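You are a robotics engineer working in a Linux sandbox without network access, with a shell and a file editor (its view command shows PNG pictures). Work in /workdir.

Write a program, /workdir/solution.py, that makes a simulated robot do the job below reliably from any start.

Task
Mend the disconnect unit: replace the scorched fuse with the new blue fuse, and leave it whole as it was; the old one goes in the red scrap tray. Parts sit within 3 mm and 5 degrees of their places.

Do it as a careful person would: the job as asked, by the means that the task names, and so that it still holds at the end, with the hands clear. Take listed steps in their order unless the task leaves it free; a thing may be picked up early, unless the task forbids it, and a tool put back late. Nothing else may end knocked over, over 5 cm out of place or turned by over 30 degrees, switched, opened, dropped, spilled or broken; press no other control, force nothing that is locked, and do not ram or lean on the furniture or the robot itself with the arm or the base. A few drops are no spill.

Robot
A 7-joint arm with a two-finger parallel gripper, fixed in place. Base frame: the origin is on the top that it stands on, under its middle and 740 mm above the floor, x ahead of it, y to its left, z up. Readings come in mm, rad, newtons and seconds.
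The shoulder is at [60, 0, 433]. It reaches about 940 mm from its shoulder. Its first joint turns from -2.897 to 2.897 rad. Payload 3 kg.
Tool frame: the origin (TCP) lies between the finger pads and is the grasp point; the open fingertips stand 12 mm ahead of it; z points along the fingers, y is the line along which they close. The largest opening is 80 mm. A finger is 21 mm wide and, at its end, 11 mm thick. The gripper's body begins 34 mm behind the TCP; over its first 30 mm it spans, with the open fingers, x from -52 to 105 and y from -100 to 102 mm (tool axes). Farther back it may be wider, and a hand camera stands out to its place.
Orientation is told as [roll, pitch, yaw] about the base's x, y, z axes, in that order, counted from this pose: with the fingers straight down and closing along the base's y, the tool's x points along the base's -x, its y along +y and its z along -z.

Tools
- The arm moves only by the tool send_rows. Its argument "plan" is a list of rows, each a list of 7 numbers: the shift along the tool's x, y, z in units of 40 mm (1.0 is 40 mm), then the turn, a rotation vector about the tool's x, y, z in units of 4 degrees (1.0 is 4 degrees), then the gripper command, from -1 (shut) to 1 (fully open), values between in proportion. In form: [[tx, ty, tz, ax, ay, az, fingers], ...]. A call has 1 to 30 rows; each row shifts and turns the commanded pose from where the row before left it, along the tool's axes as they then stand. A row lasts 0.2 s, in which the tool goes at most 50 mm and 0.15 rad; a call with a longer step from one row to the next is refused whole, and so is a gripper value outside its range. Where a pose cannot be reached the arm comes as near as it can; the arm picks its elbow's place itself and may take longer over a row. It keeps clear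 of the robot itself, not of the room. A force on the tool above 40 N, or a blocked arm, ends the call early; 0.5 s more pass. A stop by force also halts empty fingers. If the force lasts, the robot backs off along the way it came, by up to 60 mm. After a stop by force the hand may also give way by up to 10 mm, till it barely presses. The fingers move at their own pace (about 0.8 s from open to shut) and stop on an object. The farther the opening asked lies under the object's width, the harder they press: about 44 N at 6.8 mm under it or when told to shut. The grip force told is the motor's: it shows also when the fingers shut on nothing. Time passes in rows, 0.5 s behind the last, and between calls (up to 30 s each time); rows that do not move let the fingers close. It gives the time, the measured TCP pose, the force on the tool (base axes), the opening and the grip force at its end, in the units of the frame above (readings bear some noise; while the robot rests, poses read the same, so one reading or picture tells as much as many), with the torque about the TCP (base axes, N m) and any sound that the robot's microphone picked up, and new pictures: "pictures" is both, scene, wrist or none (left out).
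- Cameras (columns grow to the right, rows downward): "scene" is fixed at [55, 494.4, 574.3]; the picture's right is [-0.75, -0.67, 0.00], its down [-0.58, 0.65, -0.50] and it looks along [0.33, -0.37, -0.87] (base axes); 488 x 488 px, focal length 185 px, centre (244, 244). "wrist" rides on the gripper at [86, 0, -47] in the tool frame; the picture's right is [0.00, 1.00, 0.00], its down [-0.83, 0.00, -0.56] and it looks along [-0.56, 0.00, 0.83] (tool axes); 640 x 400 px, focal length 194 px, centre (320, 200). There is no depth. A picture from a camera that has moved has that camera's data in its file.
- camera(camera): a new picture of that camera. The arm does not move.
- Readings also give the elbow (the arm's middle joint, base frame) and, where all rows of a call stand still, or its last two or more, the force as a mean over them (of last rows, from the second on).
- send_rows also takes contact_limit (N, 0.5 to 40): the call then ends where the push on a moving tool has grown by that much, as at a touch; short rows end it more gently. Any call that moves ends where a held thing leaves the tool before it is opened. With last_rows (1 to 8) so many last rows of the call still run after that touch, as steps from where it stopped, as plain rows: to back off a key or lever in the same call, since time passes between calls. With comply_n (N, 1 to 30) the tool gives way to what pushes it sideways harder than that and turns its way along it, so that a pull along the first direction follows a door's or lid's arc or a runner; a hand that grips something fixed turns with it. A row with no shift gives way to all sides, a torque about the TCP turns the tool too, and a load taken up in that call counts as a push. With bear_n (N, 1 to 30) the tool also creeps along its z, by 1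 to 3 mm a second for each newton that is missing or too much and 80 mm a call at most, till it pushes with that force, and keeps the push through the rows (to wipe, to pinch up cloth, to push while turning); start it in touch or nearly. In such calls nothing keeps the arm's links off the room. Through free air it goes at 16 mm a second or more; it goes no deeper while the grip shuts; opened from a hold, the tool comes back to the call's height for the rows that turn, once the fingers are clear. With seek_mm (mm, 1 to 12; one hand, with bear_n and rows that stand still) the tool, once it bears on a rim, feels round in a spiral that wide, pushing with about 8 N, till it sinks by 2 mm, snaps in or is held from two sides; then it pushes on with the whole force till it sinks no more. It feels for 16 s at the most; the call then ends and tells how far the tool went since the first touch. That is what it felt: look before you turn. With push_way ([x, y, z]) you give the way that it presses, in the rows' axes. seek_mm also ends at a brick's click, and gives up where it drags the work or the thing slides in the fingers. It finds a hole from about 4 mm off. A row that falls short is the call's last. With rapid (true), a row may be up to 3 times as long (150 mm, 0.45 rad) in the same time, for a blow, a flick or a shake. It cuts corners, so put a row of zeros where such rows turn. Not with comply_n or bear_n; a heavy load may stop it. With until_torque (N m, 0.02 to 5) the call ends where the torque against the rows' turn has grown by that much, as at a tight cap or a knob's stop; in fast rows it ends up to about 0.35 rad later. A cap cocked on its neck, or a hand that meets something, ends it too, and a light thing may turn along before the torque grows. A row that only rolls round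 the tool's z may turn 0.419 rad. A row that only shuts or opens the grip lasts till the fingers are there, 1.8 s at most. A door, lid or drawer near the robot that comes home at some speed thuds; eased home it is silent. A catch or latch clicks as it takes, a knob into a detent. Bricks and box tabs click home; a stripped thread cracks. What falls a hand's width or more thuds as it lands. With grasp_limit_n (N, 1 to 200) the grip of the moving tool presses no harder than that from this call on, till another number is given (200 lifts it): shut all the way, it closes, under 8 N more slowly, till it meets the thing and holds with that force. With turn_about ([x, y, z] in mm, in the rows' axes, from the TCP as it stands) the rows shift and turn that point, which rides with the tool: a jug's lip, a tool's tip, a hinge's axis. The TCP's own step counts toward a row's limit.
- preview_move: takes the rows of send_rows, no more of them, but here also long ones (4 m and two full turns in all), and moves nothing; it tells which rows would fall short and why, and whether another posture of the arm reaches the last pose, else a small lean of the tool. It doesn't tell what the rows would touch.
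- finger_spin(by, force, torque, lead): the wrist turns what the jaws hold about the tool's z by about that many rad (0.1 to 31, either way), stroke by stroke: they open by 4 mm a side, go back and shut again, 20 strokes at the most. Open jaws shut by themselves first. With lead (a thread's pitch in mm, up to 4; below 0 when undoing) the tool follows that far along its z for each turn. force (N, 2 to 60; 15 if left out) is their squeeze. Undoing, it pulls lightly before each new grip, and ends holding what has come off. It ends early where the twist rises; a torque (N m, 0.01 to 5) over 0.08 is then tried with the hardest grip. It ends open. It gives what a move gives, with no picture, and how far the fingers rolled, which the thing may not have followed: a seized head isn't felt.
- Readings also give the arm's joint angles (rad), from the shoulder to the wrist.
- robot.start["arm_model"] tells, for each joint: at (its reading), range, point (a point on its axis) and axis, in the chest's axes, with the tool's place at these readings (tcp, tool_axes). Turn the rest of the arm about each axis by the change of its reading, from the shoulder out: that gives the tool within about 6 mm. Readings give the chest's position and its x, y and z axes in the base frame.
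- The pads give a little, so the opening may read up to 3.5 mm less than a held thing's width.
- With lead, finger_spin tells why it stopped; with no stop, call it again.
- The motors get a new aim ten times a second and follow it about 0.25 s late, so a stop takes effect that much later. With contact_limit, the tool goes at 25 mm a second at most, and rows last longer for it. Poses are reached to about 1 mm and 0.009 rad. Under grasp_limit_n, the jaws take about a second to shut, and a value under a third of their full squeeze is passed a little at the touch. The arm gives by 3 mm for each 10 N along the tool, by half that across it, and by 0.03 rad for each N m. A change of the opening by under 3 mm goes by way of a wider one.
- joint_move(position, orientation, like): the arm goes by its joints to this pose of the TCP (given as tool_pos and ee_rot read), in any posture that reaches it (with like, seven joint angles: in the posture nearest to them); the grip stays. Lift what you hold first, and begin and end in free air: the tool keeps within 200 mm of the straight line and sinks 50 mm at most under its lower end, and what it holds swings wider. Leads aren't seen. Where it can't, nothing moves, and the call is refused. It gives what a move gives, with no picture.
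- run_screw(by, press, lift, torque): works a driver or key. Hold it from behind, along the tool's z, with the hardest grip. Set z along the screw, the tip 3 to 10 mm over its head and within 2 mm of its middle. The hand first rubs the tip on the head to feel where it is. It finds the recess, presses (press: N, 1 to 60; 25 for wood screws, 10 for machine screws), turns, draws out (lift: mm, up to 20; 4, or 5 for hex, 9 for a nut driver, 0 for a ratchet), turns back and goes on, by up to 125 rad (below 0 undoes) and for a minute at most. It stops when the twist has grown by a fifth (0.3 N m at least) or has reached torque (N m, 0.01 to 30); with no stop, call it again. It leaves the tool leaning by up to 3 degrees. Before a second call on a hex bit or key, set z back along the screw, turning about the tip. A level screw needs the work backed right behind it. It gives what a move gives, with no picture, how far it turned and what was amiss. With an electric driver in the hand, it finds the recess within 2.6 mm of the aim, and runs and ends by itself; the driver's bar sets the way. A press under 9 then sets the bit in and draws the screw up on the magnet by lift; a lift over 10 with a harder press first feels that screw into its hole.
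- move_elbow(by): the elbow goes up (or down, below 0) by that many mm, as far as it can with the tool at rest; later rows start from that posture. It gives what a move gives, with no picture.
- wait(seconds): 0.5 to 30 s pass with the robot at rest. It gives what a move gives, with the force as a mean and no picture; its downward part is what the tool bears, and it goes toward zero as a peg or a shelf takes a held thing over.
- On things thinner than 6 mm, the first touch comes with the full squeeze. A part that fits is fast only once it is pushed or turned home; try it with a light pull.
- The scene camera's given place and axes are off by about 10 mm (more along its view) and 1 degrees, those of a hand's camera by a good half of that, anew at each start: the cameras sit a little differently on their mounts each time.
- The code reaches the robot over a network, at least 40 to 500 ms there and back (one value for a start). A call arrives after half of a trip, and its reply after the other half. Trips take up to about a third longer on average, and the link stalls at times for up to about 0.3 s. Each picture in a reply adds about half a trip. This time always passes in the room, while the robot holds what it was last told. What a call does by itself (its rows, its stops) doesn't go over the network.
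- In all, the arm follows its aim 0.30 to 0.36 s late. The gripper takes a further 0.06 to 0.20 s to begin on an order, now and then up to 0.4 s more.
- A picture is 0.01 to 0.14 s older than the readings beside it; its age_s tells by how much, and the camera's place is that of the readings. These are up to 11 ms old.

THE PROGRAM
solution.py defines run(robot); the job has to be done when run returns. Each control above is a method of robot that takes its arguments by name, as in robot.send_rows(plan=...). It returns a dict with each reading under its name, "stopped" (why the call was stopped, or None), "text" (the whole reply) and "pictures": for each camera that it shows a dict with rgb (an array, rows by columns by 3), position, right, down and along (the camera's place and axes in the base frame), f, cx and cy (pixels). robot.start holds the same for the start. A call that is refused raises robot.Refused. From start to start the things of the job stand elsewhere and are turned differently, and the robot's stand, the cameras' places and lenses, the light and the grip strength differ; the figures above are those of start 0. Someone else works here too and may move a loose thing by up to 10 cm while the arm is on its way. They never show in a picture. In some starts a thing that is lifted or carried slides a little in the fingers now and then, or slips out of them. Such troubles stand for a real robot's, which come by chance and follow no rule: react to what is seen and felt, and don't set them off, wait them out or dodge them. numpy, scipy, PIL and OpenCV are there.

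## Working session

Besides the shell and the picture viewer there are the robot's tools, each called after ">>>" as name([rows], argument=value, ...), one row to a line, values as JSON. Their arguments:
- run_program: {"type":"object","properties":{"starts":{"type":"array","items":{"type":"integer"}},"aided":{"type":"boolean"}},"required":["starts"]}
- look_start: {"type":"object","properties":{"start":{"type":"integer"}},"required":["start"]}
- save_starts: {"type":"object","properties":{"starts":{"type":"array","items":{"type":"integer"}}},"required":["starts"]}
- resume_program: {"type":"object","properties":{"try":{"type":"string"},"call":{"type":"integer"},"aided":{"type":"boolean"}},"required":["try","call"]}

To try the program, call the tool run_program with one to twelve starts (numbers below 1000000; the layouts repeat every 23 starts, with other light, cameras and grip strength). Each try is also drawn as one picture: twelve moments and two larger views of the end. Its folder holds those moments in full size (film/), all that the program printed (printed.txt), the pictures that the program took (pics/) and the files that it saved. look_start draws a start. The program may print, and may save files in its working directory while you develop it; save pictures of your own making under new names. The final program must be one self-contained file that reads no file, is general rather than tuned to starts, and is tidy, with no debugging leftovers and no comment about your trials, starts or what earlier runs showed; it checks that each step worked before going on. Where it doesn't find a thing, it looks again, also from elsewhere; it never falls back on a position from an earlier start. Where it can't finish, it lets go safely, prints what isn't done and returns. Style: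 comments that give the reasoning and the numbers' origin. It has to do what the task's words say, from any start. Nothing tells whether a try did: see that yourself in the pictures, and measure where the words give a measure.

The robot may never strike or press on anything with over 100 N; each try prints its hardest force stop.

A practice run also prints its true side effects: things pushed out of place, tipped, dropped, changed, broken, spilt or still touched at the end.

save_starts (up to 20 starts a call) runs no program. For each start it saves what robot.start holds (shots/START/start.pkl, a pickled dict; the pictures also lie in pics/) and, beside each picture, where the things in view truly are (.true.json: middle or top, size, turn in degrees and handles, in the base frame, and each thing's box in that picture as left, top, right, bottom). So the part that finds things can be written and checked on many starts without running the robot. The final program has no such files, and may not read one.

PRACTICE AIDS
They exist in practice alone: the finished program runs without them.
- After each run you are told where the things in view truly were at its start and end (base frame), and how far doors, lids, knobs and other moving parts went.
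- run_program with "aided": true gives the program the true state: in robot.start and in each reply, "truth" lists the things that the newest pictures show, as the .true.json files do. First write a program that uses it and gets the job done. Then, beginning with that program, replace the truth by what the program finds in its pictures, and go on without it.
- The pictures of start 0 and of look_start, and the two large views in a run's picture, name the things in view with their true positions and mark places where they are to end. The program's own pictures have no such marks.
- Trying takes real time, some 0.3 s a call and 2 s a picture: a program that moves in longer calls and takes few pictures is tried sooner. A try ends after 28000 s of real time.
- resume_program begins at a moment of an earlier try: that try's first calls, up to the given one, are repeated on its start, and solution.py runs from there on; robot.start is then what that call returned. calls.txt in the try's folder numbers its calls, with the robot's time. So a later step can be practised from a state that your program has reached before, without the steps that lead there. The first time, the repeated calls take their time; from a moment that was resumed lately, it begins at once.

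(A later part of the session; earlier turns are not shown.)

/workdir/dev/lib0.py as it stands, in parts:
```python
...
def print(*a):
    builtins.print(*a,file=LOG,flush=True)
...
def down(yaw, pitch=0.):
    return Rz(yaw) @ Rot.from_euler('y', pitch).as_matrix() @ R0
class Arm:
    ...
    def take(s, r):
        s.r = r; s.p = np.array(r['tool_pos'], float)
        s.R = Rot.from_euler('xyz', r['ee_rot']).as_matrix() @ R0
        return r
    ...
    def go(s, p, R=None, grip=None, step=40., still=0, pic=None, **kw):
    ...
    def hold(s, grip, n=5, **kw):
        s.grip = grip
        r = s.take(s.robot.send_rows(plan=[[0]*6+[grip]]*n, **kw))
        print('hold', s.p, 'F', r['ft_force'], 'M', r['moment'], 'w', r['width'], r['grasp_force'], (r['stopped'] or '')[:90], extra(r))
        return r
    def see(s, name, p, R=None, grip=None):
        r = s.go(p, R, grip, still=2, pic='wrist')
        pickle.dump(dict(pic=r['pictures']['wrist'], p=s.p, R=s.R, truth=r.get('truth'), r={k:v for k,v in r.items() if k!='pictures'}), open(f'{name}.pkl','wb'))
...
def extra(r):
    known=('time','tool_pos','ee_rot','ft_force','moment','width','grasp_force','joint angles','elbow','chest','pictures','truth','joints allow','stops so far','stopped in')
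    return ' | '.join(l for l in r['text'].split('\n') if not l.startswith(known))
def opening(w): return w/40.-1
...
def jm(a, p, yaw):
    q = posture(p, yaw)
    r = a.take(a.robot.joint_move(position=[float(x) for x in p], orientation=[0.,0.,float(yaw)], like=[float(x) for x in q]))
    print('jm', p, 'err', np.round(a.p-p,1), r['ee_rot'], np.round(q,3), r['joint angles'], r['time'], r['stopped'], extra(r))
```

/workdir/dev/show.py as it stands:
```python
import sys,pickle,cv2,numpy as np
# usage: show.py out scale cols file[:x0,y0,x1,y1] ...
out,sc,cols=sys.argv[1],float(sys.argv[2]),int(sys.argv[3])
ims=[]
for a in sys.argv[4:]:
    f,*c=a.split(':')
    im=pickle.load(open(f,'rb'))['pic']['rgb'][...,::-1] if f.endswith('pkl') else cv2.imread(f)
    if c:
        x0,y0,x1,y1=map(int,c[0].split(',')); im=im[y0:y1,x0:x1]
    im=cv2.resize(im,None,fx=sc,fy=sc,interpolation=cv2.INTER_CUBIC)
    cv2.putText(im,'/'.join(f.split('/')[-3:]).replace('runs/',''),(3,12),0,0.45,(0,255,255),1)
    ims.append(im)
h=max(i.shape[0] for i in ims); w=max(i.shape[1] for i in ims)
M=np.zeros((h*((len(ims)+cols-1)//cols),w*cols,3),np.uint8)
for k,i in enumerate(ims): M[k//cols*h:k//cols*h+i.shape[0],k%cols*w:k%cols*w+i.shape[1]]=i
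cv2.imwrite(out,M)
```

```bash
cd /workdir; R=runs/008_start17; cat $R/log.txt | sed 's/mean force/mf/' | cut -c1-260;  python3 dev/show.py my/b.png 1.0 3 $R/{g0,g1,g2,j0,j1,j2,b1,b2,b3}.pkl
```

```text
jm [340, -180, 150] err [-0.3  0.1  0.2] [-0.003, -0.002, -0.004] [-0.571  0.154  0.     2.902  0.     0.085 -0.571] [-0.52, 0.154, -0.037, 2.904, 0.051, 0.08, -0.604] 106.8 None 
go [ 340. -180.   80.] err [ 0.6  0.6 -0.4] [ 0.11 -0.23  0.4 ] F [-0.4, 0.0, -0.3] M [0.0, -0.03, -0.02] w 43.8 0.1 t 108.6   mf: [0.47, -0.44, -0.49]
go [ 340. -180.   36.] err [-0.3 -0.5 -0.3] [ 0.11 -0.23 -0.11] F [-0.7, -0.4, -0.2] M [0.02, -0.01, 0.01] w 43.8 0.0 t 112.2   mf: [0.13, -0.09, 0.1]
hold [ 339.7 -180.    35.4] F [-0.3, 2.6, -0.2] M [0.02, -0.2, 0.01] w 25.1 34.4  mf: [-0.02, 1.69, 0.26]
go [ 340. -180.   38.] err [-0.3  0.  -2.4] [ 0.   -0.11 -0.11] F [-1.1, 2.4, -8.5] M [-0.01, 0.15, 0.12] w 25.1 34.0 t 116.9   mf: [-0.22, 2.77, -7.77]
go [ 340. -180.   40.] err [ 0.  -0.2 -1.5] [0.4  0.11 0.  ] F [-0.1, 3.0, -12.8] M [0.01, 0.02, 0.04] w 25.1 33.3 t 118.9   mf: [-0.67, 2.32, -12.95]
go [ 340. -180.   42.] err [ 0.4 -1.6  8.6] [-0.29  0.17 -0.12] F [-0.1, 0.6, -0.9] M [0.0, 0.02, -0.03] w 25.1 34.1 t 120.9   mf: [-0.5, 1.38, -5.93] | heard: pop
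go [ 340. -180.   44.] err [ 0.2 -0.1  1. ] [-0.11  0.    0.  ] F [1.0, -1.4, 4.3] M [-0.03, -0.03, 0.01] w 25.1 34.1 t 123.3   mf: [0.72, -2.37, 3.16]
go [ 340. -180.   46.] err [ 0.2 -0.1 -1. ] [-0.11  0.    0.  ] F [1.6, -2.3, -0.4] M [-0.04, -0.07, 0.01] w 25.1 34.0 t 124.9   mf: [1.82, -2.21, -0.02]
go [ 340. -180.   50.] err [-0.7  1.4 -0.3] [ 0.29  0.23 -0.11] F [-0.5, 0.4, -0.6] M [0.02, 0.0, 0.02] w 25.1 33.9 t 127.1   mf: [-0.11, 0.05, -1.22]
go [ 340. -180.   60.] err [ 0.3 -0.1 -3.8] [ 0.   -0.06 -0.11] F [0.0, -0.3, -0.3] M [0.01, 0.04, 0.0] w 25.1 33.9 t 129.9   mf: [-0.02, -0.1, -0.95]
go [ 340. -180.  120.] err [ 0.5 -0.3  0. ] [ 0.   -0.06  0.  ] F [0.0, -0.3, -1.3] M [0.03, 0.0, 0.0] w 25.1 33.9 t 131.3   
go [265. -28. 120.] err [ 3.3 -7.1  1.3] [-0.   -0.23  0.4 ] F [0.2, -0.4, -1.1] M [-0.01, -0.01, 0.03] w 25.1 34.2 t 134.2   out of reach, approached as far as the arm can: row 5 (row 5: joint 4, 6 at its end (1 is at the shoulder); short by 8.0 mm and 0.0 ra
go [265. -28.  50.] err [ 4.4 -4.6 47.9] [ 0.   -0.8  -0.11] F [0.2, 0.3, -1.5] M [0.0, 0.04, 0.0] w 25.1 34.0 t 135.4   out of reach, approached as far as the arm can: row 1 (row 1: joint 4, 6 at its end (1 is at the shoulder); short by 12.0 mm and 0.0 rad)
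go [265. -28.  15.] err [ 3.4 -2.6 42.5] [ 0.4  -0.57  0.4 ] F [0.8, -0.3, -0.8] M [-0.01, -0.05, 0.01] w 25.1 34.2 t 139.9   out of reach, approached as far as the arm can: row 15 (row 15: the arm would meet the robot's body; short by 3.0 mm and 0.0 rad)
hold [268.4 -30.6  57.4] F [-0.8, -1.1, -0.1] M [0.0, 0.0, -0.02] w 43.8 0.2  mf: [0.14, -0.06, -0.11]
go [265. -28. 120.] err [  5.1  -0.8 -32.3] [ 0.   -0.92 -0.11] F [0.4, -0.5, -0.2] M [0.03, 0.02, -0.03] w 43.8 0.1 t 143.4   out of reach, approached as far as the arm can: row 2 (row 2: joint 4, 6 at its end (1 is at the shoulder); short by 31.0 mm and 0.01
go [ 400. -180.   80.] err [-0.7 -1.3  2.1] [-0.11  0.29 -0.  ] F [0.0, -0.4, 0.3] M [-0.03, -0.02, 0.0] w 43.8 0.1 t 145.8   mf: [0.79, -0.82, -0.37]
jm [340, -140, 80] err [-0.1 -0.5 -0.1] [-0.002, -0.002, 1.574] [-0.464  0.46   0.     2.866  0.    -0.184 -2.034] [-0.487, 0.461, 0.038, 2.866, 0.084, -0.185, -2.108] 148.3 None 
go [ 340. -140.   80.] err [ 0.2  0.2 -0.1] [-0.11  0.11  0.13] F [0.3, 0.5, 0.0] M [-0.01, 0.01, 0.01] w 43.8 0.1 t 149.9   mf: [0.11, -0.03, -0.09]
go [ 340. -200.   75.] err [-1.   1.1  0.8] [ 0.29 -0.17 -0.39] F [0.0, 0.1, 0.0] M [0.02, 0.01, 0.0] w 43.8 0.2 t 151.9   mf: [0.06, -0.44, -0.43]
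go [ 340. -200.  120.] err [ 0.  -0.1 -0.3] [0.   0.23 0.07] F [-0.1, 0.7, 0.7] M [0.0, -0.01, -0.02] w 43.8 0.0 t 153.5   
jm [616, -157, 120] err [ 0.  -0.3  0.1] [0.0, 0.0, 0.002] [-0.275  0.629  0.     2.076  0.     0.437 -0.275] [-0.276, 0.628, 0.0, 2.077, -0.002, 0.436, -0.276] 157.2 None 
go [ 616. -157.   80.] err [-0.5  0.  -0.3] [ 0.   0.  -0.2] F [-0.4, -0.1, 0.2] M [-0.01, 0.03, 0.0] w 43.8 0.2 t 159.0   mf: [0.53, -0.21, -0.25]
go [ 616. -157.   20.] err [-0.2  0.   0. ] [ 0.   0.  -0.2] F [-0.2, 0.3, -0.7] M [0.01, 0.01, -0.03] w 43.8 0.3 t 162.9   mf: [0.09, 0.02, -0.26]
hold [ 615.8 -156.9   20.1] F [-0.6, 0.6, -0.5] M [0.01, -0.03, -0.02] w 25.5 34.5  mf: [0.03, 0.14, 0.07]
go [ 616. -157.  120.] err [ 0.2  0.3 -0.4] [0.   0.17 0.  ] F [-0.3, -0.5, -1.4] M [0.0, -0.02, -0.01] w 25.5 34.2 t 167.5   
go [ 340. -180.  120.] err [-1.5 -0.2  1.1] [-0.11 -0.17  0.  ] F [-0.1, 0.4, -1.0] M [-0.01, 0.0, 0.01] w 25.5 33.5 t 170.3   mf: [-0.67, -0.05, -0.61]
go [ 340. -180.   65.] err [0.9 0.5 0.1] [-0.11 -0.11  0.  ] F [-0.4, 0.5, -0.7] M [0.02, -0.02, -0.01] w 25.5 33.5 t 172.2   mf: [0.33, -0.2, -1.37]
go [ 340. -180.   55.] err [ 1.  -0.7  0.6] [0.29 0.23 0.  ] F [-0.5, 0.5, -1.6] M [-0.02, 0.04, -0.02] w 25.5 34.1 t 175.2   mf: [0.1, -0.11, -1.29]
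go [ 340. -180.   50.] err [-0.4  0.4 -0.1] [-0.06 -0.23  0.  ] F [-0.6, 0.1, -0.1] M [0.0, 0.01, 0.03] w 25.5 33.6 t 177.3   mf: [0.26, -0.16, -0.84]
go [ 340. -180.   47.] err [ 0.2 -0.2  0.2] [-0.06 -0.23  0.  ] F [-0.1, 0.5, -1.3] M [0.01, 0.01, -0.02] w 25.5 33.9 t 179.1   mf: [0.07, 0.0, -1.17]
go [ 340. -180.   44.] err [-0.3  0.3 -0.3] [-0.11  0.57 -0.  ] F [0.6, 0.7, -0.5] M [-0.01, 0.0, 0.0] w 25.5 33.9 t 181.1   mf: [0.27, -0.14, -1.15]
go [ 340. -180.   42.] err [-0.1  0.5 -0.3] [ 0.   -0.23  0.  ] F [0.4, 0.0, -1.0] M [0.02, 0.0, -0.01] w 25.5 34.2 t 182.9   mf: [0.09, 0.02, -1.14]
go [ 340. -180.   40.] err [0.  0.3 0.5] [ 0.   -0.23  0.  ] F [-0.6, 1.1, -1.5] M [-0.01, -0.02, -0.02] w 25.5 34.3 t 184.7   mf: [-0.08, 0.03, -0.85]
go [ 340. -180.   38.] err [-0.1 -0.4  0.3] [0.29 0.11 0.  ] F [0.7, -0.1, -0.9] M [-0.03, -0.01, 0.01] w 25.5 33.7 t 186.5   mf: [0.52, 0.75, -0.63]
go [ 340. -180.   37.] err [-0.1 -0.3  0.1] [-0.29  0.17 -0.  ] F [-0.1, 0.2, -0.6] M [0.03, -0.04, 0.0] w 25.5 34.9 t 188.1   mf: [0.04, 0.45, -0.15]
go [ 340. -180.   36.] err [ 0.1 -0.4  0.8] [ 0.   -0.11  0.  ] F [0.3, -0.9, 3.4] M [0.02, -0.01, -0.02] w 25.5 34.1 t 189.7   mf: [-0.28, -0.16, 2.52]
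go [ 340. -180.   35.] err [0.4 0.  1.1] [ 0.11 -0.11 -0.  ] F [-0.8, 0.0, 5.3] M [0.01, 0.04, 0.02] w 25.5 34.0 t 191.5   mf: [-0.86, 0.85, 6.17] | heard: snap
go [ 340. -180.   34.] err [0.4 0.  2.1] [ 0.11 -0.11 -0.  ] F [-1.9, 2.5, 12.9] M [0.03, 0.08, 0.02] w 25.5 34.0 t 193.3   mf: [-2.49, 1.29, 12.04]
go [ 340. -180.   33.] err [0.4 0.  3.1] [ 0.   -0.06  0.  ] F [-3.3, 0.2, 19.5] M [0.12, 0.13, 0.03] w 25.5 33.7 t 195.3   mf: [-3.03, 1.65, 21.09]
hold [ 340.4 -180.    36.1] F [0.1, -0.1, 0.5] M [-0.03, 0.03, 0.01] w 43.5 0.1  mf: [0.05, -0.05, 0.03]
go [ 340. -180.  100.] err [-1.3  0.  -8.6] [-0.4  0.4 -0. ] F [-0.2, -0.1, 0.4] M [-0.02, 0.04, -0.02] w 43.5 0.0 t 200.4   mf: [-0.52, 0.28, 0.44]
```

View /workdir/my/b.png

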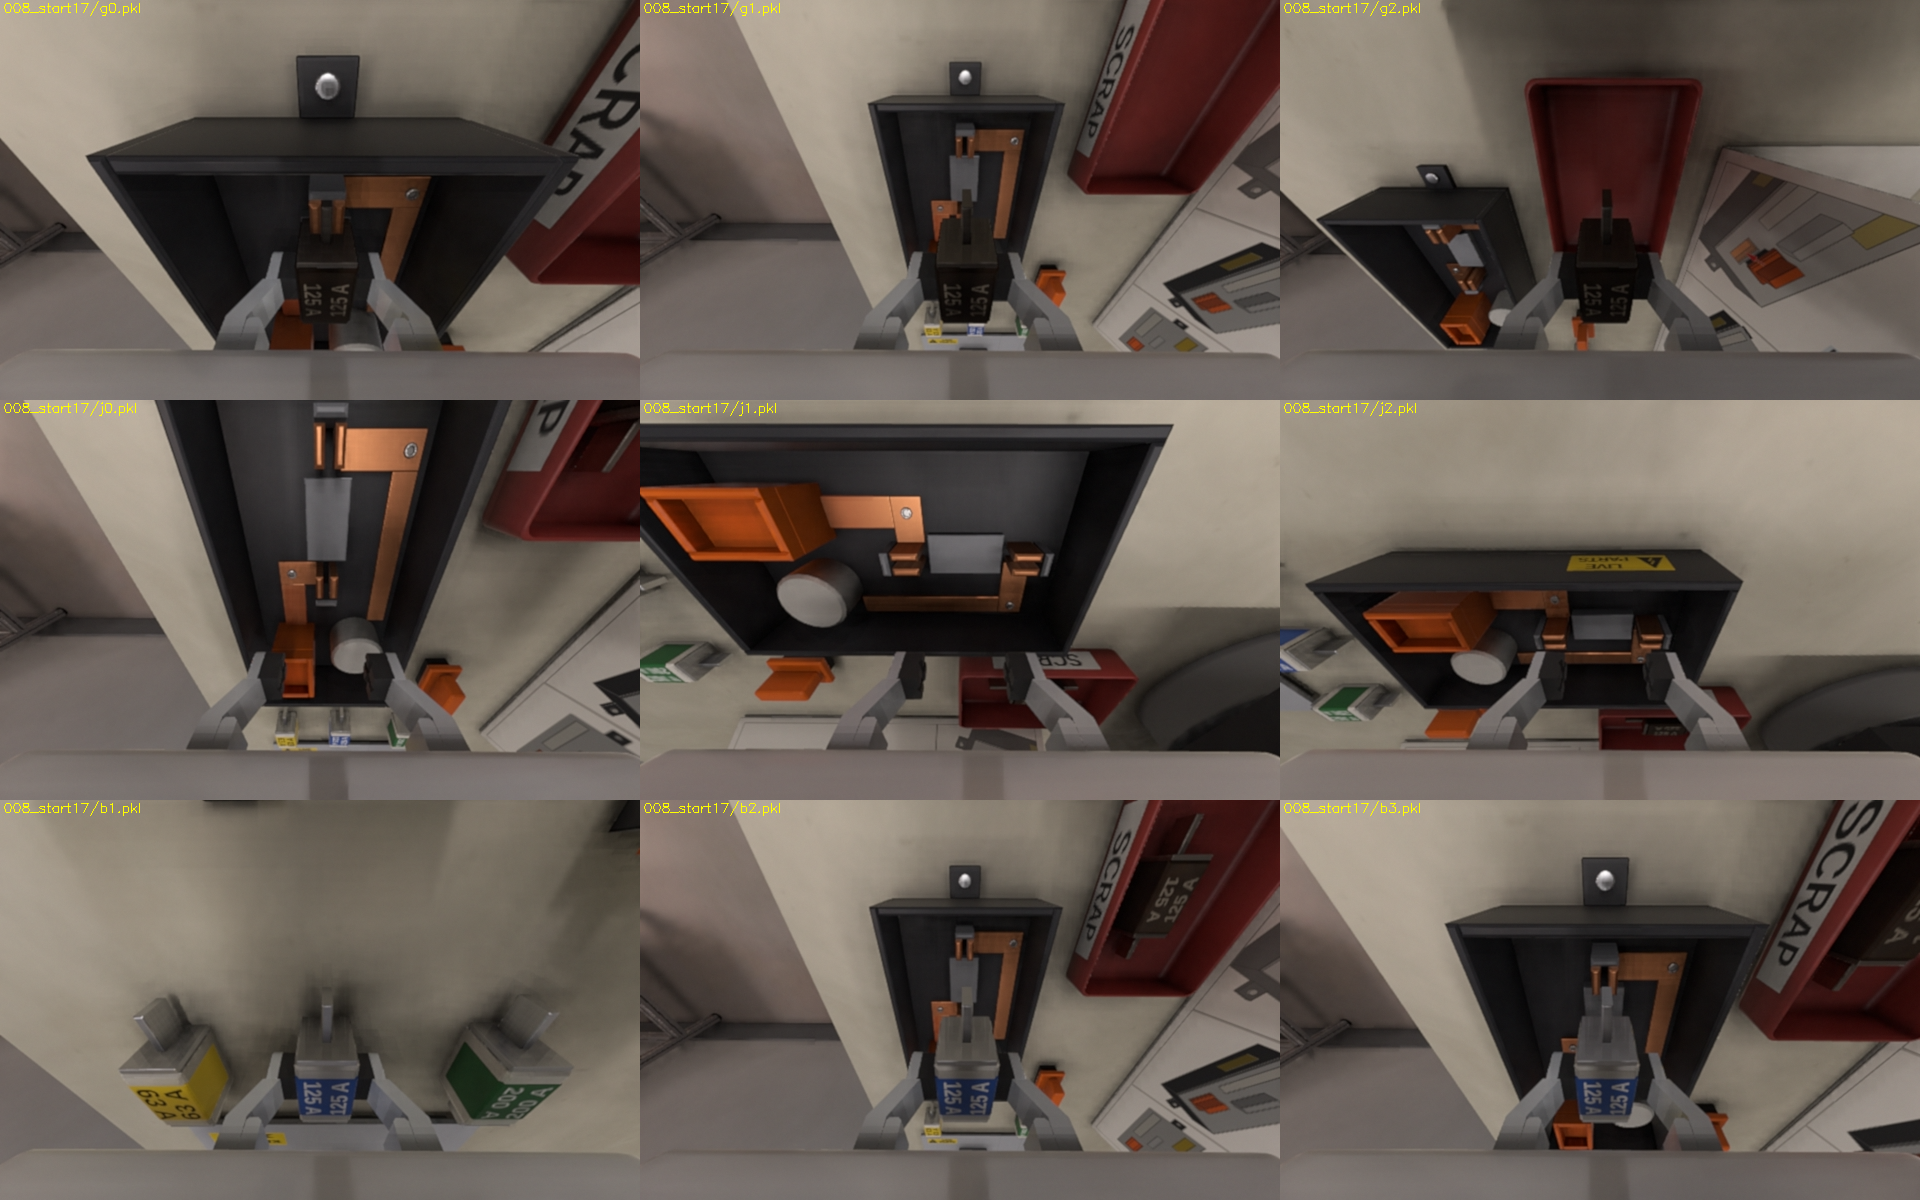

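```bash
cd /workdir; grep -h "commanded pose now lies" runs/005_start17/printed.txt | head -1 | sed 's/.*STOP//' | cut -c1-400; cat >> dev/lib0.py <<'EOF'
def push(a, p, R, zs, step=1.0, tag=''):
    """go to p, then down by commanded steps, printing the force"""
    a.go(p, R, still=2); a.go(p, R, still=2)
    z0=p[2]; zc=z0; out=[]; 
    for z in zs:
        n=int(np.ceil(abs(zc-z)/step))
        r=a.take(a.robot.send_rows(plan=[[0,0,(zc-z)/n/40,0,0,0,a.grip]]*n+[[0]*6+[a.grip]]*2)); zc=z
        h=[l for l in r['text'].split('\n') if l.startswith('heard')]
        out.append(f"{z}:{np.round(a.p-[p[0],p[1],0],1).tolist()} F{np.round(r['mean force']).astype(int).tolist()} {' '.join(h)} {'STOP' if r['stopped'] else ''}")
        if r['stopped'] or r['mean force'][2]>12: break
    print('push',tag,' | '.join(out))
    return zc
def up(a, dz, step=2):
    n=int(np.ceil(dz/step))
    r=a.take(a.robot.send_rows(plan=[[0,0,-dz/n/40,0,0,0,a.grip]]*n+[[0]*6+[a.grip]]*2)); print('up',a.p,r['width'],extra(r))
EOF
cat > dev/e5.py <<'EOF'
def run(robot):
    a = Arm(robot); a.grip=-1
    for du,dv,dy in [(0,1.5,0),(0,2.5,0),(0,4,0),(1.5,0,0),(3,0,0),(0,0,3),(0,0,0)]:
        push(a,np.array([340+du,-180+dv,60.]),down(np.radians(dy)),[52,49,46,43,40,37,35,33,31],tag=str((du,dv,dy)))
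        if (du,dv,dy)!=(0,0,0): up(a,34); 
    a.hold(opening(44),4); up(a,40,5)
    jm(a,[746,-151,120],np.pi/2)
    a.go([746,-151,60],down(np.pi/2),grip=opening(34))
    a.go([746,-151,26],down(np.pi/2),step=5,still=2); a.hold(-1,5)
    a.go([746,-151,140],down(np.pi/2)); jm(a,[380,-180,140],0); a.see('l',[380,-180,100],down(0))
    for du,dv,dy in [(0,1.5,0),(0,3,0),(1.5,0,0),(3,0,0),(0,0,1.5),(0,0,0)]:
        push(a,np.array([380+du,-180+dv,86.]),down(np.radians(dy)),[79,76,74,72,70,68,66,64],tag=str((du,dv,dy)))
        if (du,dv,dy)!=(0,0,0): up(a,28); 
    a.hold(opening(34),4); up(a,50,5)
    a.go([501,-60,110],down(0)); a.go([501,-60,70],down(0)); a.go([501,-60,38],down(0),step=5,still=2); a.hold(-1,5)
    a.go([501,-60,130],down(0)); a.see('p',[450,-205,130],down(0))
    for du,dv,dy in [(0,1.5,0),(0,3,0),(1.5,0,0),(3,0,0),(0,0,4),(0,0,0)]:
        push(a,np.array([450+du,-205+dv,100.]),down(np.radians(dy)),[92,89,86,83,80,78,76,74,72],tag=str((du,dv,dy)))
        if (du,dv,dy)!=(0,0,0): up(a,32); 
    a.hold(opening(34),4); up(a,50,5)
EOF
cat dev/lib0.py dev/e5.py > solution.py; grep -n "172\.\|170\." runs/008_start17/calls.txt
```

```text
 stopped in row 1: the force on the tool changed by as much as was asked; the commanded pose now lies on the row's line, as far along as the tool got joints allow a turn about the tool's z of: [3.142, -2.443] | stopped in row 1: the force on the tool changed by as much as was asked; the commanded pose now lies on the row's line, as far along as the tool got
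81:81 170.3 s send_rows
82:82 172.2 s send_rows
```

>>> resume_program(try="008_start17", call=82, aided=true)

```text
start 17: the program ran to its end; ended at 644 s after 218 calls; force stops 3, the hardest at 40 N; side effects: none; picture: runs/009_start17/film.png
truly, at the start (base frame, mm): blue fuse middle [616.0, -157.0, 15.0], turned -1.0 degrees; grey lid middle [380.0, -180.0, 61.0], turned 0.0 degrees; orange service plug middle [450.0, -205.0, 63.0], turned 0.0 degrees; red scrap tray top [265.0, -28.0, 4.0], turned 0.0 degrees; leaflet middle [442.0, 159.0, 133.0], turned 0.0 degrees
truly, at the end (base frame, mm): blue fuse middle [340.0, -180.0, 31.0], turned 0.0 degrees; grey lid middle [746.0, -151.0, 17.0], turned 90.0 degrees; orange service plug middle [450.0, -205.0, 63.0], turned 0.0 degrees; scorched fuse middle [269.0, -30.0, 19.0], turned 0.0 degrees; red scrap tray top [265.0, -28.0, 4.0], turned 0.0 degrees; yellow fuse middle [620.0, -230.0, 15.0], turned 0.0 degrees; green fuse middle [620.0, -70.0, 15.0], turned 0.0 degrees; red scrap tray middle [265.0, -28.0, 18.0], turned 0.0 degrees; leaflet middle [442.0, 159.0, 133.0], turned 0.0 degrees
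```

```bash
cd /workdir; R=$(ls -d runs/* | tail -1); grep -E "^(push|up)" $R/log.txt | sed 's/, /,/g; s/mean force/mf/' | cut -c1-420
```

```text
push (0,1.5,0) 52:[0.3,-0.7,52.0] F[0,0,-1]   | 49:[0.1,-0.5,48.7] F[0,0,-1]   | 46:[-0.2,-0.3,45.8] F[0,0,-1]   | 43:[0.2,-1.2,43.0] F[0,-2,-1]   | 40:[-0.2,-1.1,40.6] F[0,-5,0]   | 37:[0.2,-1.1,37.4] F[0,-1,-1]   | 35:[0.1,-1.0,36.6] F[-1,-4,2]   | 33:[0.4,-1.5,35.6] F[-1,-3,8] heard: snap  | 31:[0.4,-1.5,35.6] F[0,-1,12]  
up [ 339.8 -178.8   64.8] 25.3 mf: [-0.09,0.02,-1.15] | heard: pop
push (0,2.5,0) 52:[0.6,-0.5,51.8] F[0,0,-1]   | 49:[0.2,-0.1,48.8] F[0,0,-1]   | 46:[0.4,-0.9,46.7] F[0,-1,0]   | 43:[0.7,-1.2,45.5] F[-1,-4,7]   | 40:[0.3,-2.0,40.1] F[0,-5,0]   | 37:[0.5,-1.9,37.4] F[0,-4,0]   | 35:[0.5,-2.0,36.4] F[-1,-4,4]   | 33:[0.3,-2.6,35.6] F[-2,-5,6] heard: snap  | 31:[0.3,-2.6,35.5] F[-3,-7,11]  
up [ 340.6 -178.    64.9] 25.5 mf: [-0.21,-0.22,-1.32] | heard: pop
push (0,4,0) 52:[0.2,0.0,51.9] F[0,0,-1]   | 49:[-0.1,0.3,49.5] F[0,0,-1]   | 46:[-0.3,-0.2,47.3] F[0,1,2]   | 43:[0.8,-0.2,47.4] F[0,0,11]   | 40:[1.0,-0.3,47.3] F[0,3,20]  
up [ 339.8 -175.9   74.5] 25.5 mf: [0.01,0.1,-0.92]
push (1.5,0,0) 52:[0.2,0.5,51.8] F[0,0,-1]   | 49:[-0.1,0.6,49.0] F[0,0,-1]   | 46:[0.0,0.5,45.1] F[0,0,-1]   | 43:[-0.3,0.3,44.6] F[-2,0,5]   | 40:[-0.5,0.2,39.9] F[-1,0,-1]   | 37:[-0.5,0.2,36.7] F[0,-1,-1]   | 35:[-0.6,0.4,36.2] F[-2,-1,3]   | 33:[-1.2,0.0,35.5] F[-3,1,7] heard: snap  | 31:[-1.2,0.0,35.5] F[-5,-1,12]  
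up [ 341.1 -179.4   65. ] 25.5 mf: [-0.29,-0.01,-0.9] | heard: pop
push (3,0,0) 52:[0.7,0.4,52.2] F[0,0,-1]   | 49:[0.6,0.6,49.4] F[0,0,0]   | 46:[0.4,0.8,47.1] F[-2,0,2]   | 43:[0.2,0.6,46.7] F[-5,2,9]   | 40:[-0.5,0.3,44.9] F[-10,1,14]  
up [ 343.8 -179.6   74.2] 25.5 mf: [0.14,-0.02,-1.02]
push (0,0,3) 52:[-0.1,-0.3,52.2] F[0,0,-1]   | 49:[-0.2,-0.2,49.2] F[0,0,-1]   | 46:[-0.3,0.3,47.1] F[0,2,1]   | 43:[-0.3,0.2,45.9] F[0,6,8]   | 40:[-0.1,0.0,45.4] F[-3,5,15]  
up [ 339.4 -180.4   74.1] 25.5 mf: [0.05,-0.26,-1.07]
push (0,0,0) 52:[0.2,-0.6,51.7] F[0,0,-1]   | 49:[0.6,0.2,48.6] F[0,0,-1]   | 46:[0.5,0.1,45.7] F[0,0,-1]   | 43:[0.4,0.2,43.1] F[0,0,-1]   | 40:[0.4,0.0,40.0] F[0,0,-1]   | 37:[0.5,-0.1,36.9] F[0,0,-1]   | 35:[0.7,0.0,35.6] F[0,0,3]   | 33:[0.6,0.0,35.1] F[0,1,5] heard: snap  | 31:[0.6,0.0,35.1] F[-2,2,12]  
up [ 340.7 -180.1   70.1] 43.6 mf: [-0.17,0.2,0.25]
push (0,1.5,0) 79:[0.3,-0.4,79.0] F[0,0,0]   | 76:[0.1,-0.6,76.0] F[0,0,0]   | 74:[0.3,-0.5,73.7] F[0,0,0]   | 72:[0.3,-0.8,72.1] F[0,0,0]   | 70:[0.3,-0.9,69.9] F[0,0,0]   | 68:[0.3,-0.6,67.6] F[0,0,0]   | 66:[-0.4,0.1,65.6] F[0,0,0]   | 64:[0.1,0.7,64.1] F[0,0,0]  
up [ 380.  -179.1   92.2] 0.0 mf: [-0.06,-0.16,-0.03]
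push (0,3,0) 79:[-0.1,-0.4,79.2] F[0,0,0]   | 76:[-0.2,-0.6,76.2] F[0,0,0]   | 74:[-0.1,-0.4,74.1] F[0,0,0]   | 72:[-0.2,-0.4,72.4] F[0,0,0]   | 70:[0.6,0.3,70.4] F[0,0,0]   | 68:[0.0,-0.6,68.1] F[0,0,0]   | 66:[0.0,-0.4,66.1] F[0,0,0]   | 64:[-0.1,-0.7,64.1] F[0,0,0]  
up [ 380.1 -177.2   92.4] 0.0 mf: [-0.1,-0.1,0.05]
push (1.5,0,0) 79:[-0.4,-0.6,78.7] F[0,0,0]   | 76:[-0.4,-0.5,76.6] F[0,0,0]   | 74:[-0.4,-0.5,74.6] F[0,0,0]   | 72:[-0.5,-0.7,72.7] F[0,0,0]   | 70:[-0.3,-0.7,70.4] F[0,0,0]   | 68:[-0.3,-0.5,68.5] F[0,0,0]   | 66:[-0.2,-0.9,66.1] F[0,0,0]   | 64:[0.2,-0.2,64.3] F[0,0,0]  
up [ 381.3 -180.2   92.7] 0.0 mf: [-0.14,0.04,0.15]
push (3,0,0) 79:[0.1,-1.1,79.4] F[0,0,0]   | 76:[0.1,-0.8,76.1] F[0,0,0]   | 74:[0.1,-0.8,74.0] F[0,0,0]   | 72:[0.1,-0.8,72.3] F[0,0,0]   | 70:[0.2,-1.0,70.2] F[0,0,0]   | 68:[0.3,-0.9,68.1] F[0,0,0]   | 66:[0.1,-0.9,66.2] F[0,0,0]   | 64:[0.2,-1.0,64.2] F[0,0,0]  
up [ 383.2 -180.8   91.5] 0.0 mf: [-0.11,-0.04,0.22]
push (0,0,1.5) 79:[-0.1,-0.7,79.3] F[0,0,0]   | 76:[0.0,-0.5,76.0] F[0,0,0]   | 74:[0.1,-0.8,74.0] F[0,0,0]   | 72:[-0.2,-0.9,72.2] F[0,0,0]   | 70:[-0.3,-0.8,70.4] F[0,0,0]   | 68:[-0.3,-0.6,68.3] F[0,0,0]   | 66:[0.0,-0.7,66.2] F[0,0,0]   | 64:[0.1,-0.8,64.2] F[0,0,0]  
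up [ 379.9 -180.7   92.2] 0.0 mf: [0.17,0.04,0.01]
push (0,0,0) 79:[-0.3,0.0,79.7] F[0,0,0]   | 76:[0.1,0.0,75.9] F[0,0,0]   | 74:[0.1,0.0,74.0] F[0,0,0]   | 72:[-0.1,-0.3,72.0] F[0,0,0]   | 70:[0.4,0.2,70.4] F[0,0,0]   | 68:[0.4,0.2,68.1] F[0,0,0]   | 66:[0.1,0.4,66.2] F[0,0,0]   | 64:[0.3,0.2,64.1] F[0,0,0]  
up [ 380.  -179.3  114.2] 34.0 mf: [-0.29,0.23,-0.05]
push (0,1.5,0) 92:[1.0,-0.3,92.9] F[0,0,-1]   | 89:[1.0,0.0,89.1] F[0,0,-1]   | 86:[0.8,-0.3,86.9] F[0,0,-1]   | 83:[1.4,-0.5,85.4] F[1,-1,4]   | 80:[1.4,-0.9,81.4] F[2,-2,1]   | 78:[1.3,-0.8,79.2] F[2,-2,0]   | 76:[1.4,-0.9,78.7] F[1,-2,4]   | 74:[1.9,-1.6,78.0] F[2,-3,7] heard: snap  | 72:[1.9,-1.6,78.0] F[0,-2,12]  
up [ 450.6 -203.8  104.4] 13.4 mf: [-0.07,-0.14,-0.59] | heard: pop
push (0,3,0) 92:[0.2,0.0,91.8] F[0,0,-1]   | 89:[0.5,-0.1,88.5] F[0,0,-1]   | 86:[0.7,0.0,87.4] F[-1,0,3]   | 83:[0.9,-0.1,87.4] F[-2,0,10]   | 80:[1.2,-0.2,87.3] F[-4,1,18]  
up [ 450.3 -202.1  111.7] 13.4 mf: [-0.28,-0.13,-0.46]
push (1.5,0,0) 92:[0.8,-0.1,92.9] F[0,0,-1]   | 89:[0.8,-0.2,89.4] F[0,0,-1]   | 86:[0.3,0.5,86.2] F[0,0,-1]   | 83:[0.1,0.7,83.7] F[0,0,-1]   | 80:[0.0,0.6,80.2] F[0,0,0]   | 78:[0.4,0.3,79.2] F[0,0,3]   | 76:[0.5,0.0,78.1] F[-1,1,5] heard: snap  | 74:[0.5,0.0,78.1] F[-3,2,11]   | 72:[0.5,0.0,78.1] F[-5,3,16]  
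up [ 451.8 -204.6  103.6] 13.4 mf: [0.26,-0.12,-0.8] | heard: pop
push (3,0,0) 92:[-0.3,-0.4,92.2] F[0,0,-1]   | 89:[-0.3,-0.4,89.7] F[0,0,0]   | 86:[-0.2,-0.4,86.4] F[0,0,-1]   | 83:[-0.8,-0.5,85.1] F[-2,0,3]   | 80:[-0.9,-0.2,80.8] F[0,0,0]   | 78:[-0.6,-0.3,79.1] F[0,0,1]   | 76:[-1.0,-0.2,78.1] F[-2,1,3] heard: snap  | 74:[-1.0,-0.2,78.1] F[-5,3,9]   | 72:[-1.0,-0.2,78.1] F[-6,4,15]  
up [ 452.6 -205.7  104.6] 13.4 mf: [0.07,-0.03,-0.52] | heard: pop
push (0,0,4) 92:[-0.6,0.2,91.4] F[0,0,-1]   | 89:[-0.2,0.1,88.4] F[0,0,-1]   | 86:[0.3,0.2,86.9] F[2,0,2]   | 83:[1.0,0.0,86.2] F[4,1,9]   | 80:[1.4,0.0,85.8] F[2,2,16]  
up [ 449.2 -205.1  111.3] 13.4 mf: [-0.04,-0.03,-0.49]
push (0,0,0) 92:[0.1,-0.2,92.7] F[0,0,-1]   | 89:[0.3,-0.3,89.3] F[0,0,-1]   | 86:[0.1,-0.4,86.4] F[0,0,0]   | 83:[0.9,-0.4,85.5] F[2,-1,3]   | 80:[1.3,-0.2,81.5] F[4,0,0]   | 78:[1.0,0.0,79.6] F[3,0,1]   | 76:[1.1,-0.1,79.2] F[2,1,4]   | 74:[1.9,-0.1,78.2] F[2,1,6] heard: snap  | 72:[1.9,-0.1,78.2] F[0,2,13]  
up [ 449.8 -205.3  123. ] 34.2 mf: [-0.16,0.47,0.55]
```

```bash
cd /workdir; R=runs/009_start17; grep -n -B1 -A1 -E "STOP|stopped|^jm" $R/log.txt | grep -v push | sed 's/, /,/g; s/mean force/mf/' | cut -c1-300; grep -n "force on\|stop" $R/calls.txt | head;  python3 dev/show.py my/b.png 1.0 2 $R/{l,p}.pkl
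```

```text
29-up [ 340.7 -180.1   70.1] 43.6 mf: [-0.17,0.2,0.25]
30:jm [746,-151,120] err [-334.8  -48.9  -57.9] [0.002,0.012,0.263] [-0.217  0.908  0.     1.516  0.     0.717 -1.787] [-0.515,0.569,-0.012,2.583,-0.066,0.0,-0.723] 336.2 the force on the tool passed its limit at 40 N (the readings are from after the stop); the commanded pose is now the measured one
31:go [ 746. -151.   60.] err [-333.8  -49.     1.7] [  0.43  -0.76 -74.81] F [-0.3,0.1,0.4] M [-0.01,0.0,0.0] w 42.3 0.1 t 337.3 STOP stopped in row 2: the force on the tool passed its limit at 40 N (the readings are from af 
32:go [ 746. -151.   26.] err [-329.7  -48.2   35.6] [  0.42  -0.76 -73.9 ] F [-0.5,0.5,0.0] M [-0.02,-0.01,-0.03] w 33.5 0.2 t 338.7 STOP stopped in row 3: the force on the tool passed its limit at 40 N (the readings are from af 
33-hold [ 416.3 -199.3   61.7] F [-0.3,-0.6,-0.3] M [-0.02,0.01,-0.04] w 0.0 22.9  mf: [0.13,-0.17,0.19]
34-go [ 746. -151.  140.] err [0.6 0.9 0.6] [ 0.11 -0.    0.07] F [-0.3,0.4,-0.1] M [-0.03,0.0,0.03] w 0.0 23.7 t 344.1   
35:jm [380,-180,140] err [-0.3 -0.2  0.2] [0.0,-0.002,0.0] [-0.512  0.242  0.     2.792  0.     0.107 -0.512] [-0.489,0.243,-0.016,2.793,0.04,0.105,-0.543] 347.3 None 
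36-go [ 380. -180.  100.] err [0.  1.  0.5] [-0.   -0.11  0.11] F [0.3,-0.2,-0.6] M [0.01,0.01,0.0] w 0.0 23.4 t 349.1   mf: [0.24,0.08,-0.37]
```

View /workdir/my/b.png

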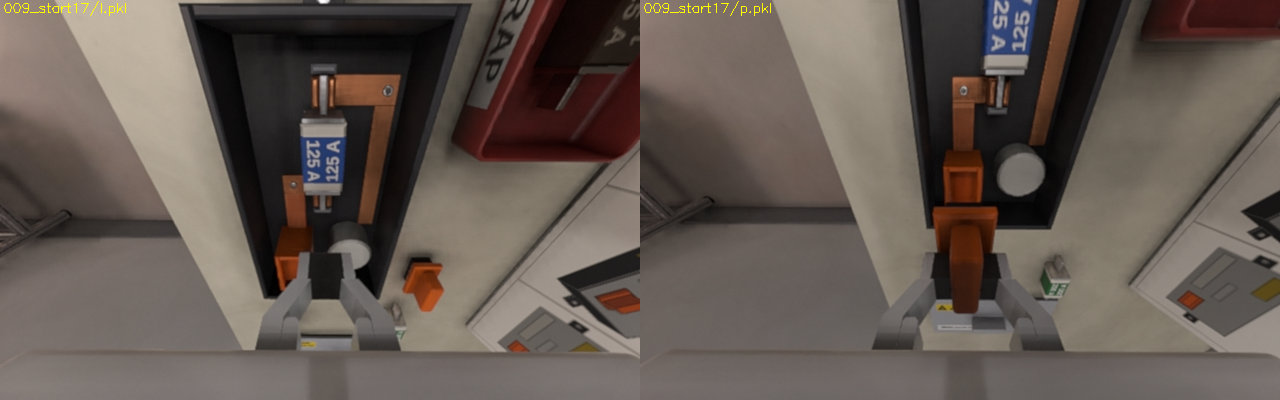

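```bash
cd /workdir; grep -B1 "336.2" runs/009_start17/calls.txt; cat > dev/e6.py <<'EOF'
def run(robot):
    a = Arm(robot); a.grip=opening(34)
    a.go([340,-180,150],down(0))
    jm(a,[746,-151,150],np.pi/2)
    a.go([746,-151,60],down(np.pi/2),grip=opening(34))
    a.go([746,-151,26],down(np.pi/2),step=5,still=2); a.hold(-1,5)
    a.go([746,-151,150],down(np.pi/2)); jm(a,[380,-180,150],0); a.see('l',[380,-180,100],down(0))
    for du,dv,dy in [(0,0,0),(0,1.5,0),(0,3,0),(0,-2,0),(1.5,0,0),(3,0,0),(-2,0,0),(0,0,1.0),(0,0,2),(0,0,0)]:
        push(a,np.array([380+du,-180+dv,86.]),down(np.radians(dy)),[77,74,72,70,68,66,64],tag=str((du,dv,dy)))
        up(a,22); 
    push(a,np.array([380,-180,86.]),down(0),[77,74,72,70,68,66,64])
    a.hold(opening(34),4); up(a,50,5)
    a.go([501,-60,120],down(0)); a.go([501,-60,70],down(0)); a.go([501,-60,38],down(0),step=5,still=2); a.hold(-1,5)
    a.go([501,-60,130],down(0)); a.see('p',[450,-205,130],down(0))
    for du,dv,dy in [(0,1.5,0),(0,-2,0),(2,0,0),(-2,0,0),(0,0,2.5),(0,0,0)]:
        push(a,np.array([450+du,-205+dv,100.]),down(np.radians(dy)),[92,89,86,83,80,78,76,74,72],tag=str((du,dv,dy)))
        if (du,dv,dy)!=(0,0,0): up(a,32); 
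    a.hold(opening(34),4); up(a,50,5)
EOF
cat dev/lib0.py dev/e6.py > solution.py
```

```text
155 334.4 s send_rows
156 336.2 s joint_move
```

>>> resume_program(try="009_start17", call=155, aided=true)

```text
start 17: the program ran to its end; ended at 743 s after 191 calls; force stops 0; side effects: none; picture: runs/010_start17/film.png
truly, at the start (base frame, mm): blue fuse middle [616.0, -157.0, 15.0], turned -1.0 degrees; grey lid middle [380.0, -180.0, 61.0], turned 0.0 degrees; orange service plug middle [450.0, -205.0, 63.0], turned 0.0 degrees; red scrap tray top [265.0, -28.0, 4.0], turned 0.0 degrees; leaflet middle [442.0, 159.0, 133.0], turned 0.0 degrees
truly, at the end (base frame, mm): grey lid middle [380.0, -180.0, 61.0], turned 0.0 degrees; orange service plug middle [450.0, -205.0, 63.0], turned 0.0 degrees; scorched fuse middle [269.0, -30.0, 19.0], turned 0.0 degrees; red scrap tray top [265.0, -28.0, 4.0], turned 0.0 degrees; yellow fuse middle [620.0, -230.0, 15.0], turned 0.0 degrees; green fuse middle [620.0, -70.0, 15.0], turned 0.0 degrees; red scrap tray middle [265.0, -28.0, 18.0], turned 0.0 degrees; leaflet middle [442.0, 159.0, 133.0], turned 0.0 degrees
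```

```bash
cd /workdir; R=$(ls -d runs/* | tail -1); grep -E "^(push|up|jm)|STOP" $R/log.txt | sed 's/, /,/g; s/mean force/mf/; s/   / /g' | cut -c1-360
```

```text
jm [746,-151,150] err [ 0.1  0.3 -0.3] [0.002,0.0,1.574] [-0.217  0.847  0.   1.541  0.   0.754 -1.787] [-0.232,0.848,0.017,1.539,-0.021,0.757,-1.778] 337.5 None 
jm [380,-180,150] err [ 0.1 -0.1 -0.1] [0.0,0.0,0.001] [-0.512  0.203  0.   2.8  0.   0.139 -0.512] [-0.506,0.202,-0.003,2.8,0.005,0.14,-0.517] 349.6 None 
push (0,0,0) 77:[0.2,-0.8,76.2] F[0,0,-1] | 74:[0.1,-0.8,73.5] F[0,0,-2] | 72:[0.3,-0.4,72.3] F[1,1,0] | 70:[0.1,-0.4,70.1] F[1,1,0] | 68:[0.3,-0.4,70.0] F[-1,1,6] | 66:[0.6,-0.5,69.9] F[-2,2,12] | 64:[0.4,0.0,68.9] F[-2,2,15] heard: snap 
up [ 380.1 -180.5 85.2] 13.7 mf: [0.24,-0.08,-1.32] | heard: pop
push (0,1.5,0) 77:[0.4,-0.5,76.7] F[0,0,-1] | 74:[0.4,-0.5,74.0] F[0,0,-1] | 72:[0.5,-0.9,72.7] F[0,-1,0] | 70:[0.6,-0.9,70.5] F[0,-4,0] | 68:[0.5,-1.0,70.0] F[0,-2,4] | 66:[0.6,-1.2,70.0] F[-2,1,11] | 64:[0.9,-1.2,69.9] F[-1,-1,14]  
up [ 380.  -178.5 86.4] 13.7 mf: [-0.18,-0.03,-1.45]
push (0,3,0) 77:[0.3,0.7,77.3] F[0,0,-2] | 74:[0.0,0.5,74.8] F[0,0,0] | 72:[-0.3,0.8,74.1] F[0,-1,4] | 70:[0.0,0.8,73.3] F[-2,0,8] | 68:[0.3,0.4,72.8] F[-3,-1,10] | 66:[0.7,0.1,71.8] F[-2,-1,14]  
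up [ 380.  -176.1 87.6] 13.8 mf: [-0.14,0.06,-1.62]
push (0,-2,0) 77:[0.0,-0.7,77.6] F[0,0,-1] | 74:[-0.6,-0.1,74.6] F[0,0,-1] | 72:[-0.2,0.2,73.6] F[0,2,2] | 70:[-0.2,0.4,73.1] F[1,4,5] | 68:[0.0,0.7,72.3] F[-2,9,10] | 66:[0.3,2.0,68.8] F[2,8,5] heard: snap  | 64:[0.3,2.0,68.8] F[0,9,9]  
up [ 379.9 -182.9 86.9] 13.8 mf: [0.09,-0.01,-1.34] | heard: pop
push (1.5,0,0) 77:[-0.3,0.0,77.1] F[0,0,-2] | 74:[-0.3,0.0,73.9] F[0,0,-2] | 72:[-0.4,-0.1,72.3] F[-1,0,-1] | 70:[-0.7,0.3,69.7] F[-2,0,-1] | 68:[-0.8,0.2,69.7] F[-1,1,3] | 66:[-0.8,0.1,69.4] F[-3,2,11] | 64:[-1.4,0.0,68.5] F[-6,4,15] heard: snap 
up [ 380.9 -180.3 85.6] 13.8 mf: [-0.01,-0.13,-1.37] | heard: pop
push (3,0,0) 77:[0.5,-0.4,77.1] F[0,0,-2] | 74:[0.4,-0.5,74.3] F[0,0,-1] | 72:[0.7,0.0,73.5] F[0,0,3] | 70:[0.3,-0.4,72.0] F[-2,0,5] | 68:[0.6,-0.2,71.4] F[-2,0,8] | 66:[0.7,-0.2,71.3] F[-1,2,15]  
up [ 383.  -179.9 87.4] 13.8 mf: [-0.04,-0.02,-1.52]
push (-2,0,0) 77:[-0.3,0.1,77.1] F[1,0,-1] | 74:[0.4,-0.1,75.7] F[2,0,3] | 72:[1.1,-0.8,74.6] F[4,2,5] | 70:[1.5,-0.6,72.3] F[4,0,5] | 68:[1.7,-0.4,71.9] F[5,1,9] | 66:[2.3,0.1,68.1] F[5,1,5] heard: snap  | 64:[2.3,0.1,68.1] F[5,3,10]  
up [ 377.5 -180.1 86.3] 13.8 mf: [0.08,0.14,-1.43] | heard: pop
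push (0,0,1.0) 77:[0.1,0.1,76.7] F[0,0,-1] | 74:[0.0,0.1,73.8] F[0,0,-2] | 72:[0.0,-0.1,72.6] F[0,0,0] | 70:[0.3,-0.2,71.3] F[0,0,3] | 68:[0.4,0.0,70.8] F[0,2,5] | 66:[0.5,-0.1,70.4] F[0,5,12] | 64:[0.3,0.0,68.2] F[-2,1,11] heard: snap 
up [ 380.3 -180.2 85.7] 13.8 mf: [-0.23,-0.05,-1.55] | heard: pop
push (0,0,2) 77:[1.1,0.3,76.7] F[0,0,-1] | 74:[1.1,0.1,74.2] F[0,0,-1] | 72:[0.8,-0.8,73.5] F[0,-1,3] | 70:[1.2,-1.3,73.1] F[-1,-2,7] | 68:[1.6,-1.4,72.6] F[-4,0,12]  
up [ 380.8 -180.2 89.9] 13.8 mf: [-0.22,-0.11,-1.3]
push (0,0,0) 77:[-0.2,-0.1,77.0] F[0,0,-1] | 74:[0.1,0.9,74.4] F[0,0,-1] | 72:[0.1,0.9,72.6] F[0,0,-1] | 70:[-0.1,0.2,70.9] F[2,0,-1] | 68:[0.0,0.1,69.2] F[1,0,2] | 66:[0.2,0.1,69.0] F[0,-1,8] | 64:[0.3,0.2,69.0] F[-1,-1,11]  
up [ 379.5 -179.6 86.1] 13.8 mf: [0.04,-0.05,-1.35]
push  77:[0.7,-0.5,77.5] F[0,0,-2] | 74:[0.6,-0.5,74.3] F[0,0,-1] | 72:[0.6,-0.5,72.8] F[0,0,-1] | 70:[0.6,-0.6,70.7] F[0,0,-2] | 68:[0.9,-0.4,69.3] F[0,0,1] | 66:[0.2,-0.1,68.2] F[-1,1,5] heard: snap  | 64:[0.2,-0.1,68.2] F[-2,2,10]  
up [ 380.3 -180.1  114.3] 33.7 mf: [-0.07,0.18,0.16]
push (0,1.5,0) 92:[0.7,-0.4,91.4] F[0,0,-1] | 89:[0.8,-0.6,89.1] F[0,0,-1] | 86:[0.8,-0.6,85.6] F[0,0,-1] | 83:[0.5,-1.1,83.0] F[0,-1,0] | 80:[0.8,-1.2,79.6] F[0,0,0] | 78:[1.1,-1.2,78.6] F[0,0,0] | 76:[1.0,-1.5,77.4] F[0,-1,3] heard: snap  | 74:[1.0,-1.5,77.4] F[0,0,8] | 72:[1.0,-1.5,77.4] F[-2,0,13]  
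up [ 450.  -204.6  103.4] 13.4 mf: [-0.03,0.06,-0.62] | heard: pop
push (0,-2,0) 92:[0.7,0.3,91.9] F[0,0,0] | 89:[0.6,0.6,89.5] F[0,1,1] | 86:[0.1,0.4,86.5] F[0,2,0] | 83:[0.4,0.7,85.3] F[0,4,5] | 80:[1.3,1.3,84.6] F[-2,6,11] | 78:[0.9,1.4,78.5] F[0,5,1] | 76:[1.1,1.4,78.2] F[-1,5,5] | 74:[1.2,1.9,77.6] F[0,7,6] heard: snap  | 72:[1.2,1.8,77.6] F[-2,9,14]  
up [ 450.3 -207.2  104.7] 13.4 mf: [0.04,-0.17,-0.94] | heard: pop
push (2,0,0) 92:[-0.4,0.1,91.9] F[0,0,-1] | 89:[-0.2,0.2,88.7] F[0,0,0] | 86:[-0.2,0.1,86.3] F[0,0,-1] | 83:[-0.6,0.2,82.9] F[0,0,-1] | 80:[0.1,-0.3,79.6] F[-2,0,0] | 78:[-0.1,-0.1,78.4] F[-2,0,2] | 76:[-1.1,-0.1,77.6] F[-4,1,6] heard: snap  | 74:[-1.1,-0.1,77.6] F[-4,2,11] | 72:[-1.1,-0.1,77.6] F[-7,1,16]  
up [ 452.1 -204.4  103.3] 13.4 mf: [0.0,0.13,-0.35] | heard: pop
push (-2,0,0) 92:[0.0,-0.5,92.3] F[0,0,-1] | 89:[0.9,-0.8,91.0] F[1,0,3] | 86:[1.2,-0.6,87.6] F[3,0,1] | 83:[1.3,-0.6,85.7] F[2,1,4] | 80:[2.0,-0.8,85.0] F[3,1,11] | 78:[2.2,-0.4,78.8] F[4,1,1] | 76:[2.2,-0.4,78.5] F[3,1,3] | 74:[3.1,0.0,77.5] F[5,3,7] heard: snap  | 72:[3.1,0.0,77.5] F[4,2,11]  
up [ 447.8 -205.5  104.5] 13.4 mf: [-0.31,0.06,-0.19] | heard: pop
push (0,0,2.5) 92:[0.5,-0.4,91.7] F[0,0,-1] | 89:[0.4,-0.6,88.6] F[0,0,-1] | 86:[0.2,-0.5,85.9] F[0,0,-1] | 83:[0.9,-0.1,84.7] F[0,2,4] | 80:[1.0,-0.2,84.5] F[-1,4,11] | 78:[1.4,-0.2,84.2] F[-3,5,18]  
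up [ 449.8 -205.6  109.5] 13.4 mf: [0.18,0.11,-0.69]
push (0,0,0) 92:[0.0,0.5,91.9] F[0,0,0] | 89:[-0.1,-0.1,88.9] F[0,0,-1] | 86:[-0.2,0.2,85.3] F[0,0,-1] | 83:[0.7,0.4,82.7] F[2,-1,1] | 80:[0.9,0.4,80.1] F[2,-1,0] | 78:[0.6,0.1,78.6] F[4,0,1] | 76:[1.1,0.1,77.5] F[3,0,4] heard: snap  | 74:[1.1,0.1,77.5] F[1,2,10] | 72:[1.1,0.1,77.5] F[0,3,16]  
up [ 449.6 -204.8  121.4] 34.3 mf: [-0.04,-0.03,-0.23]
```

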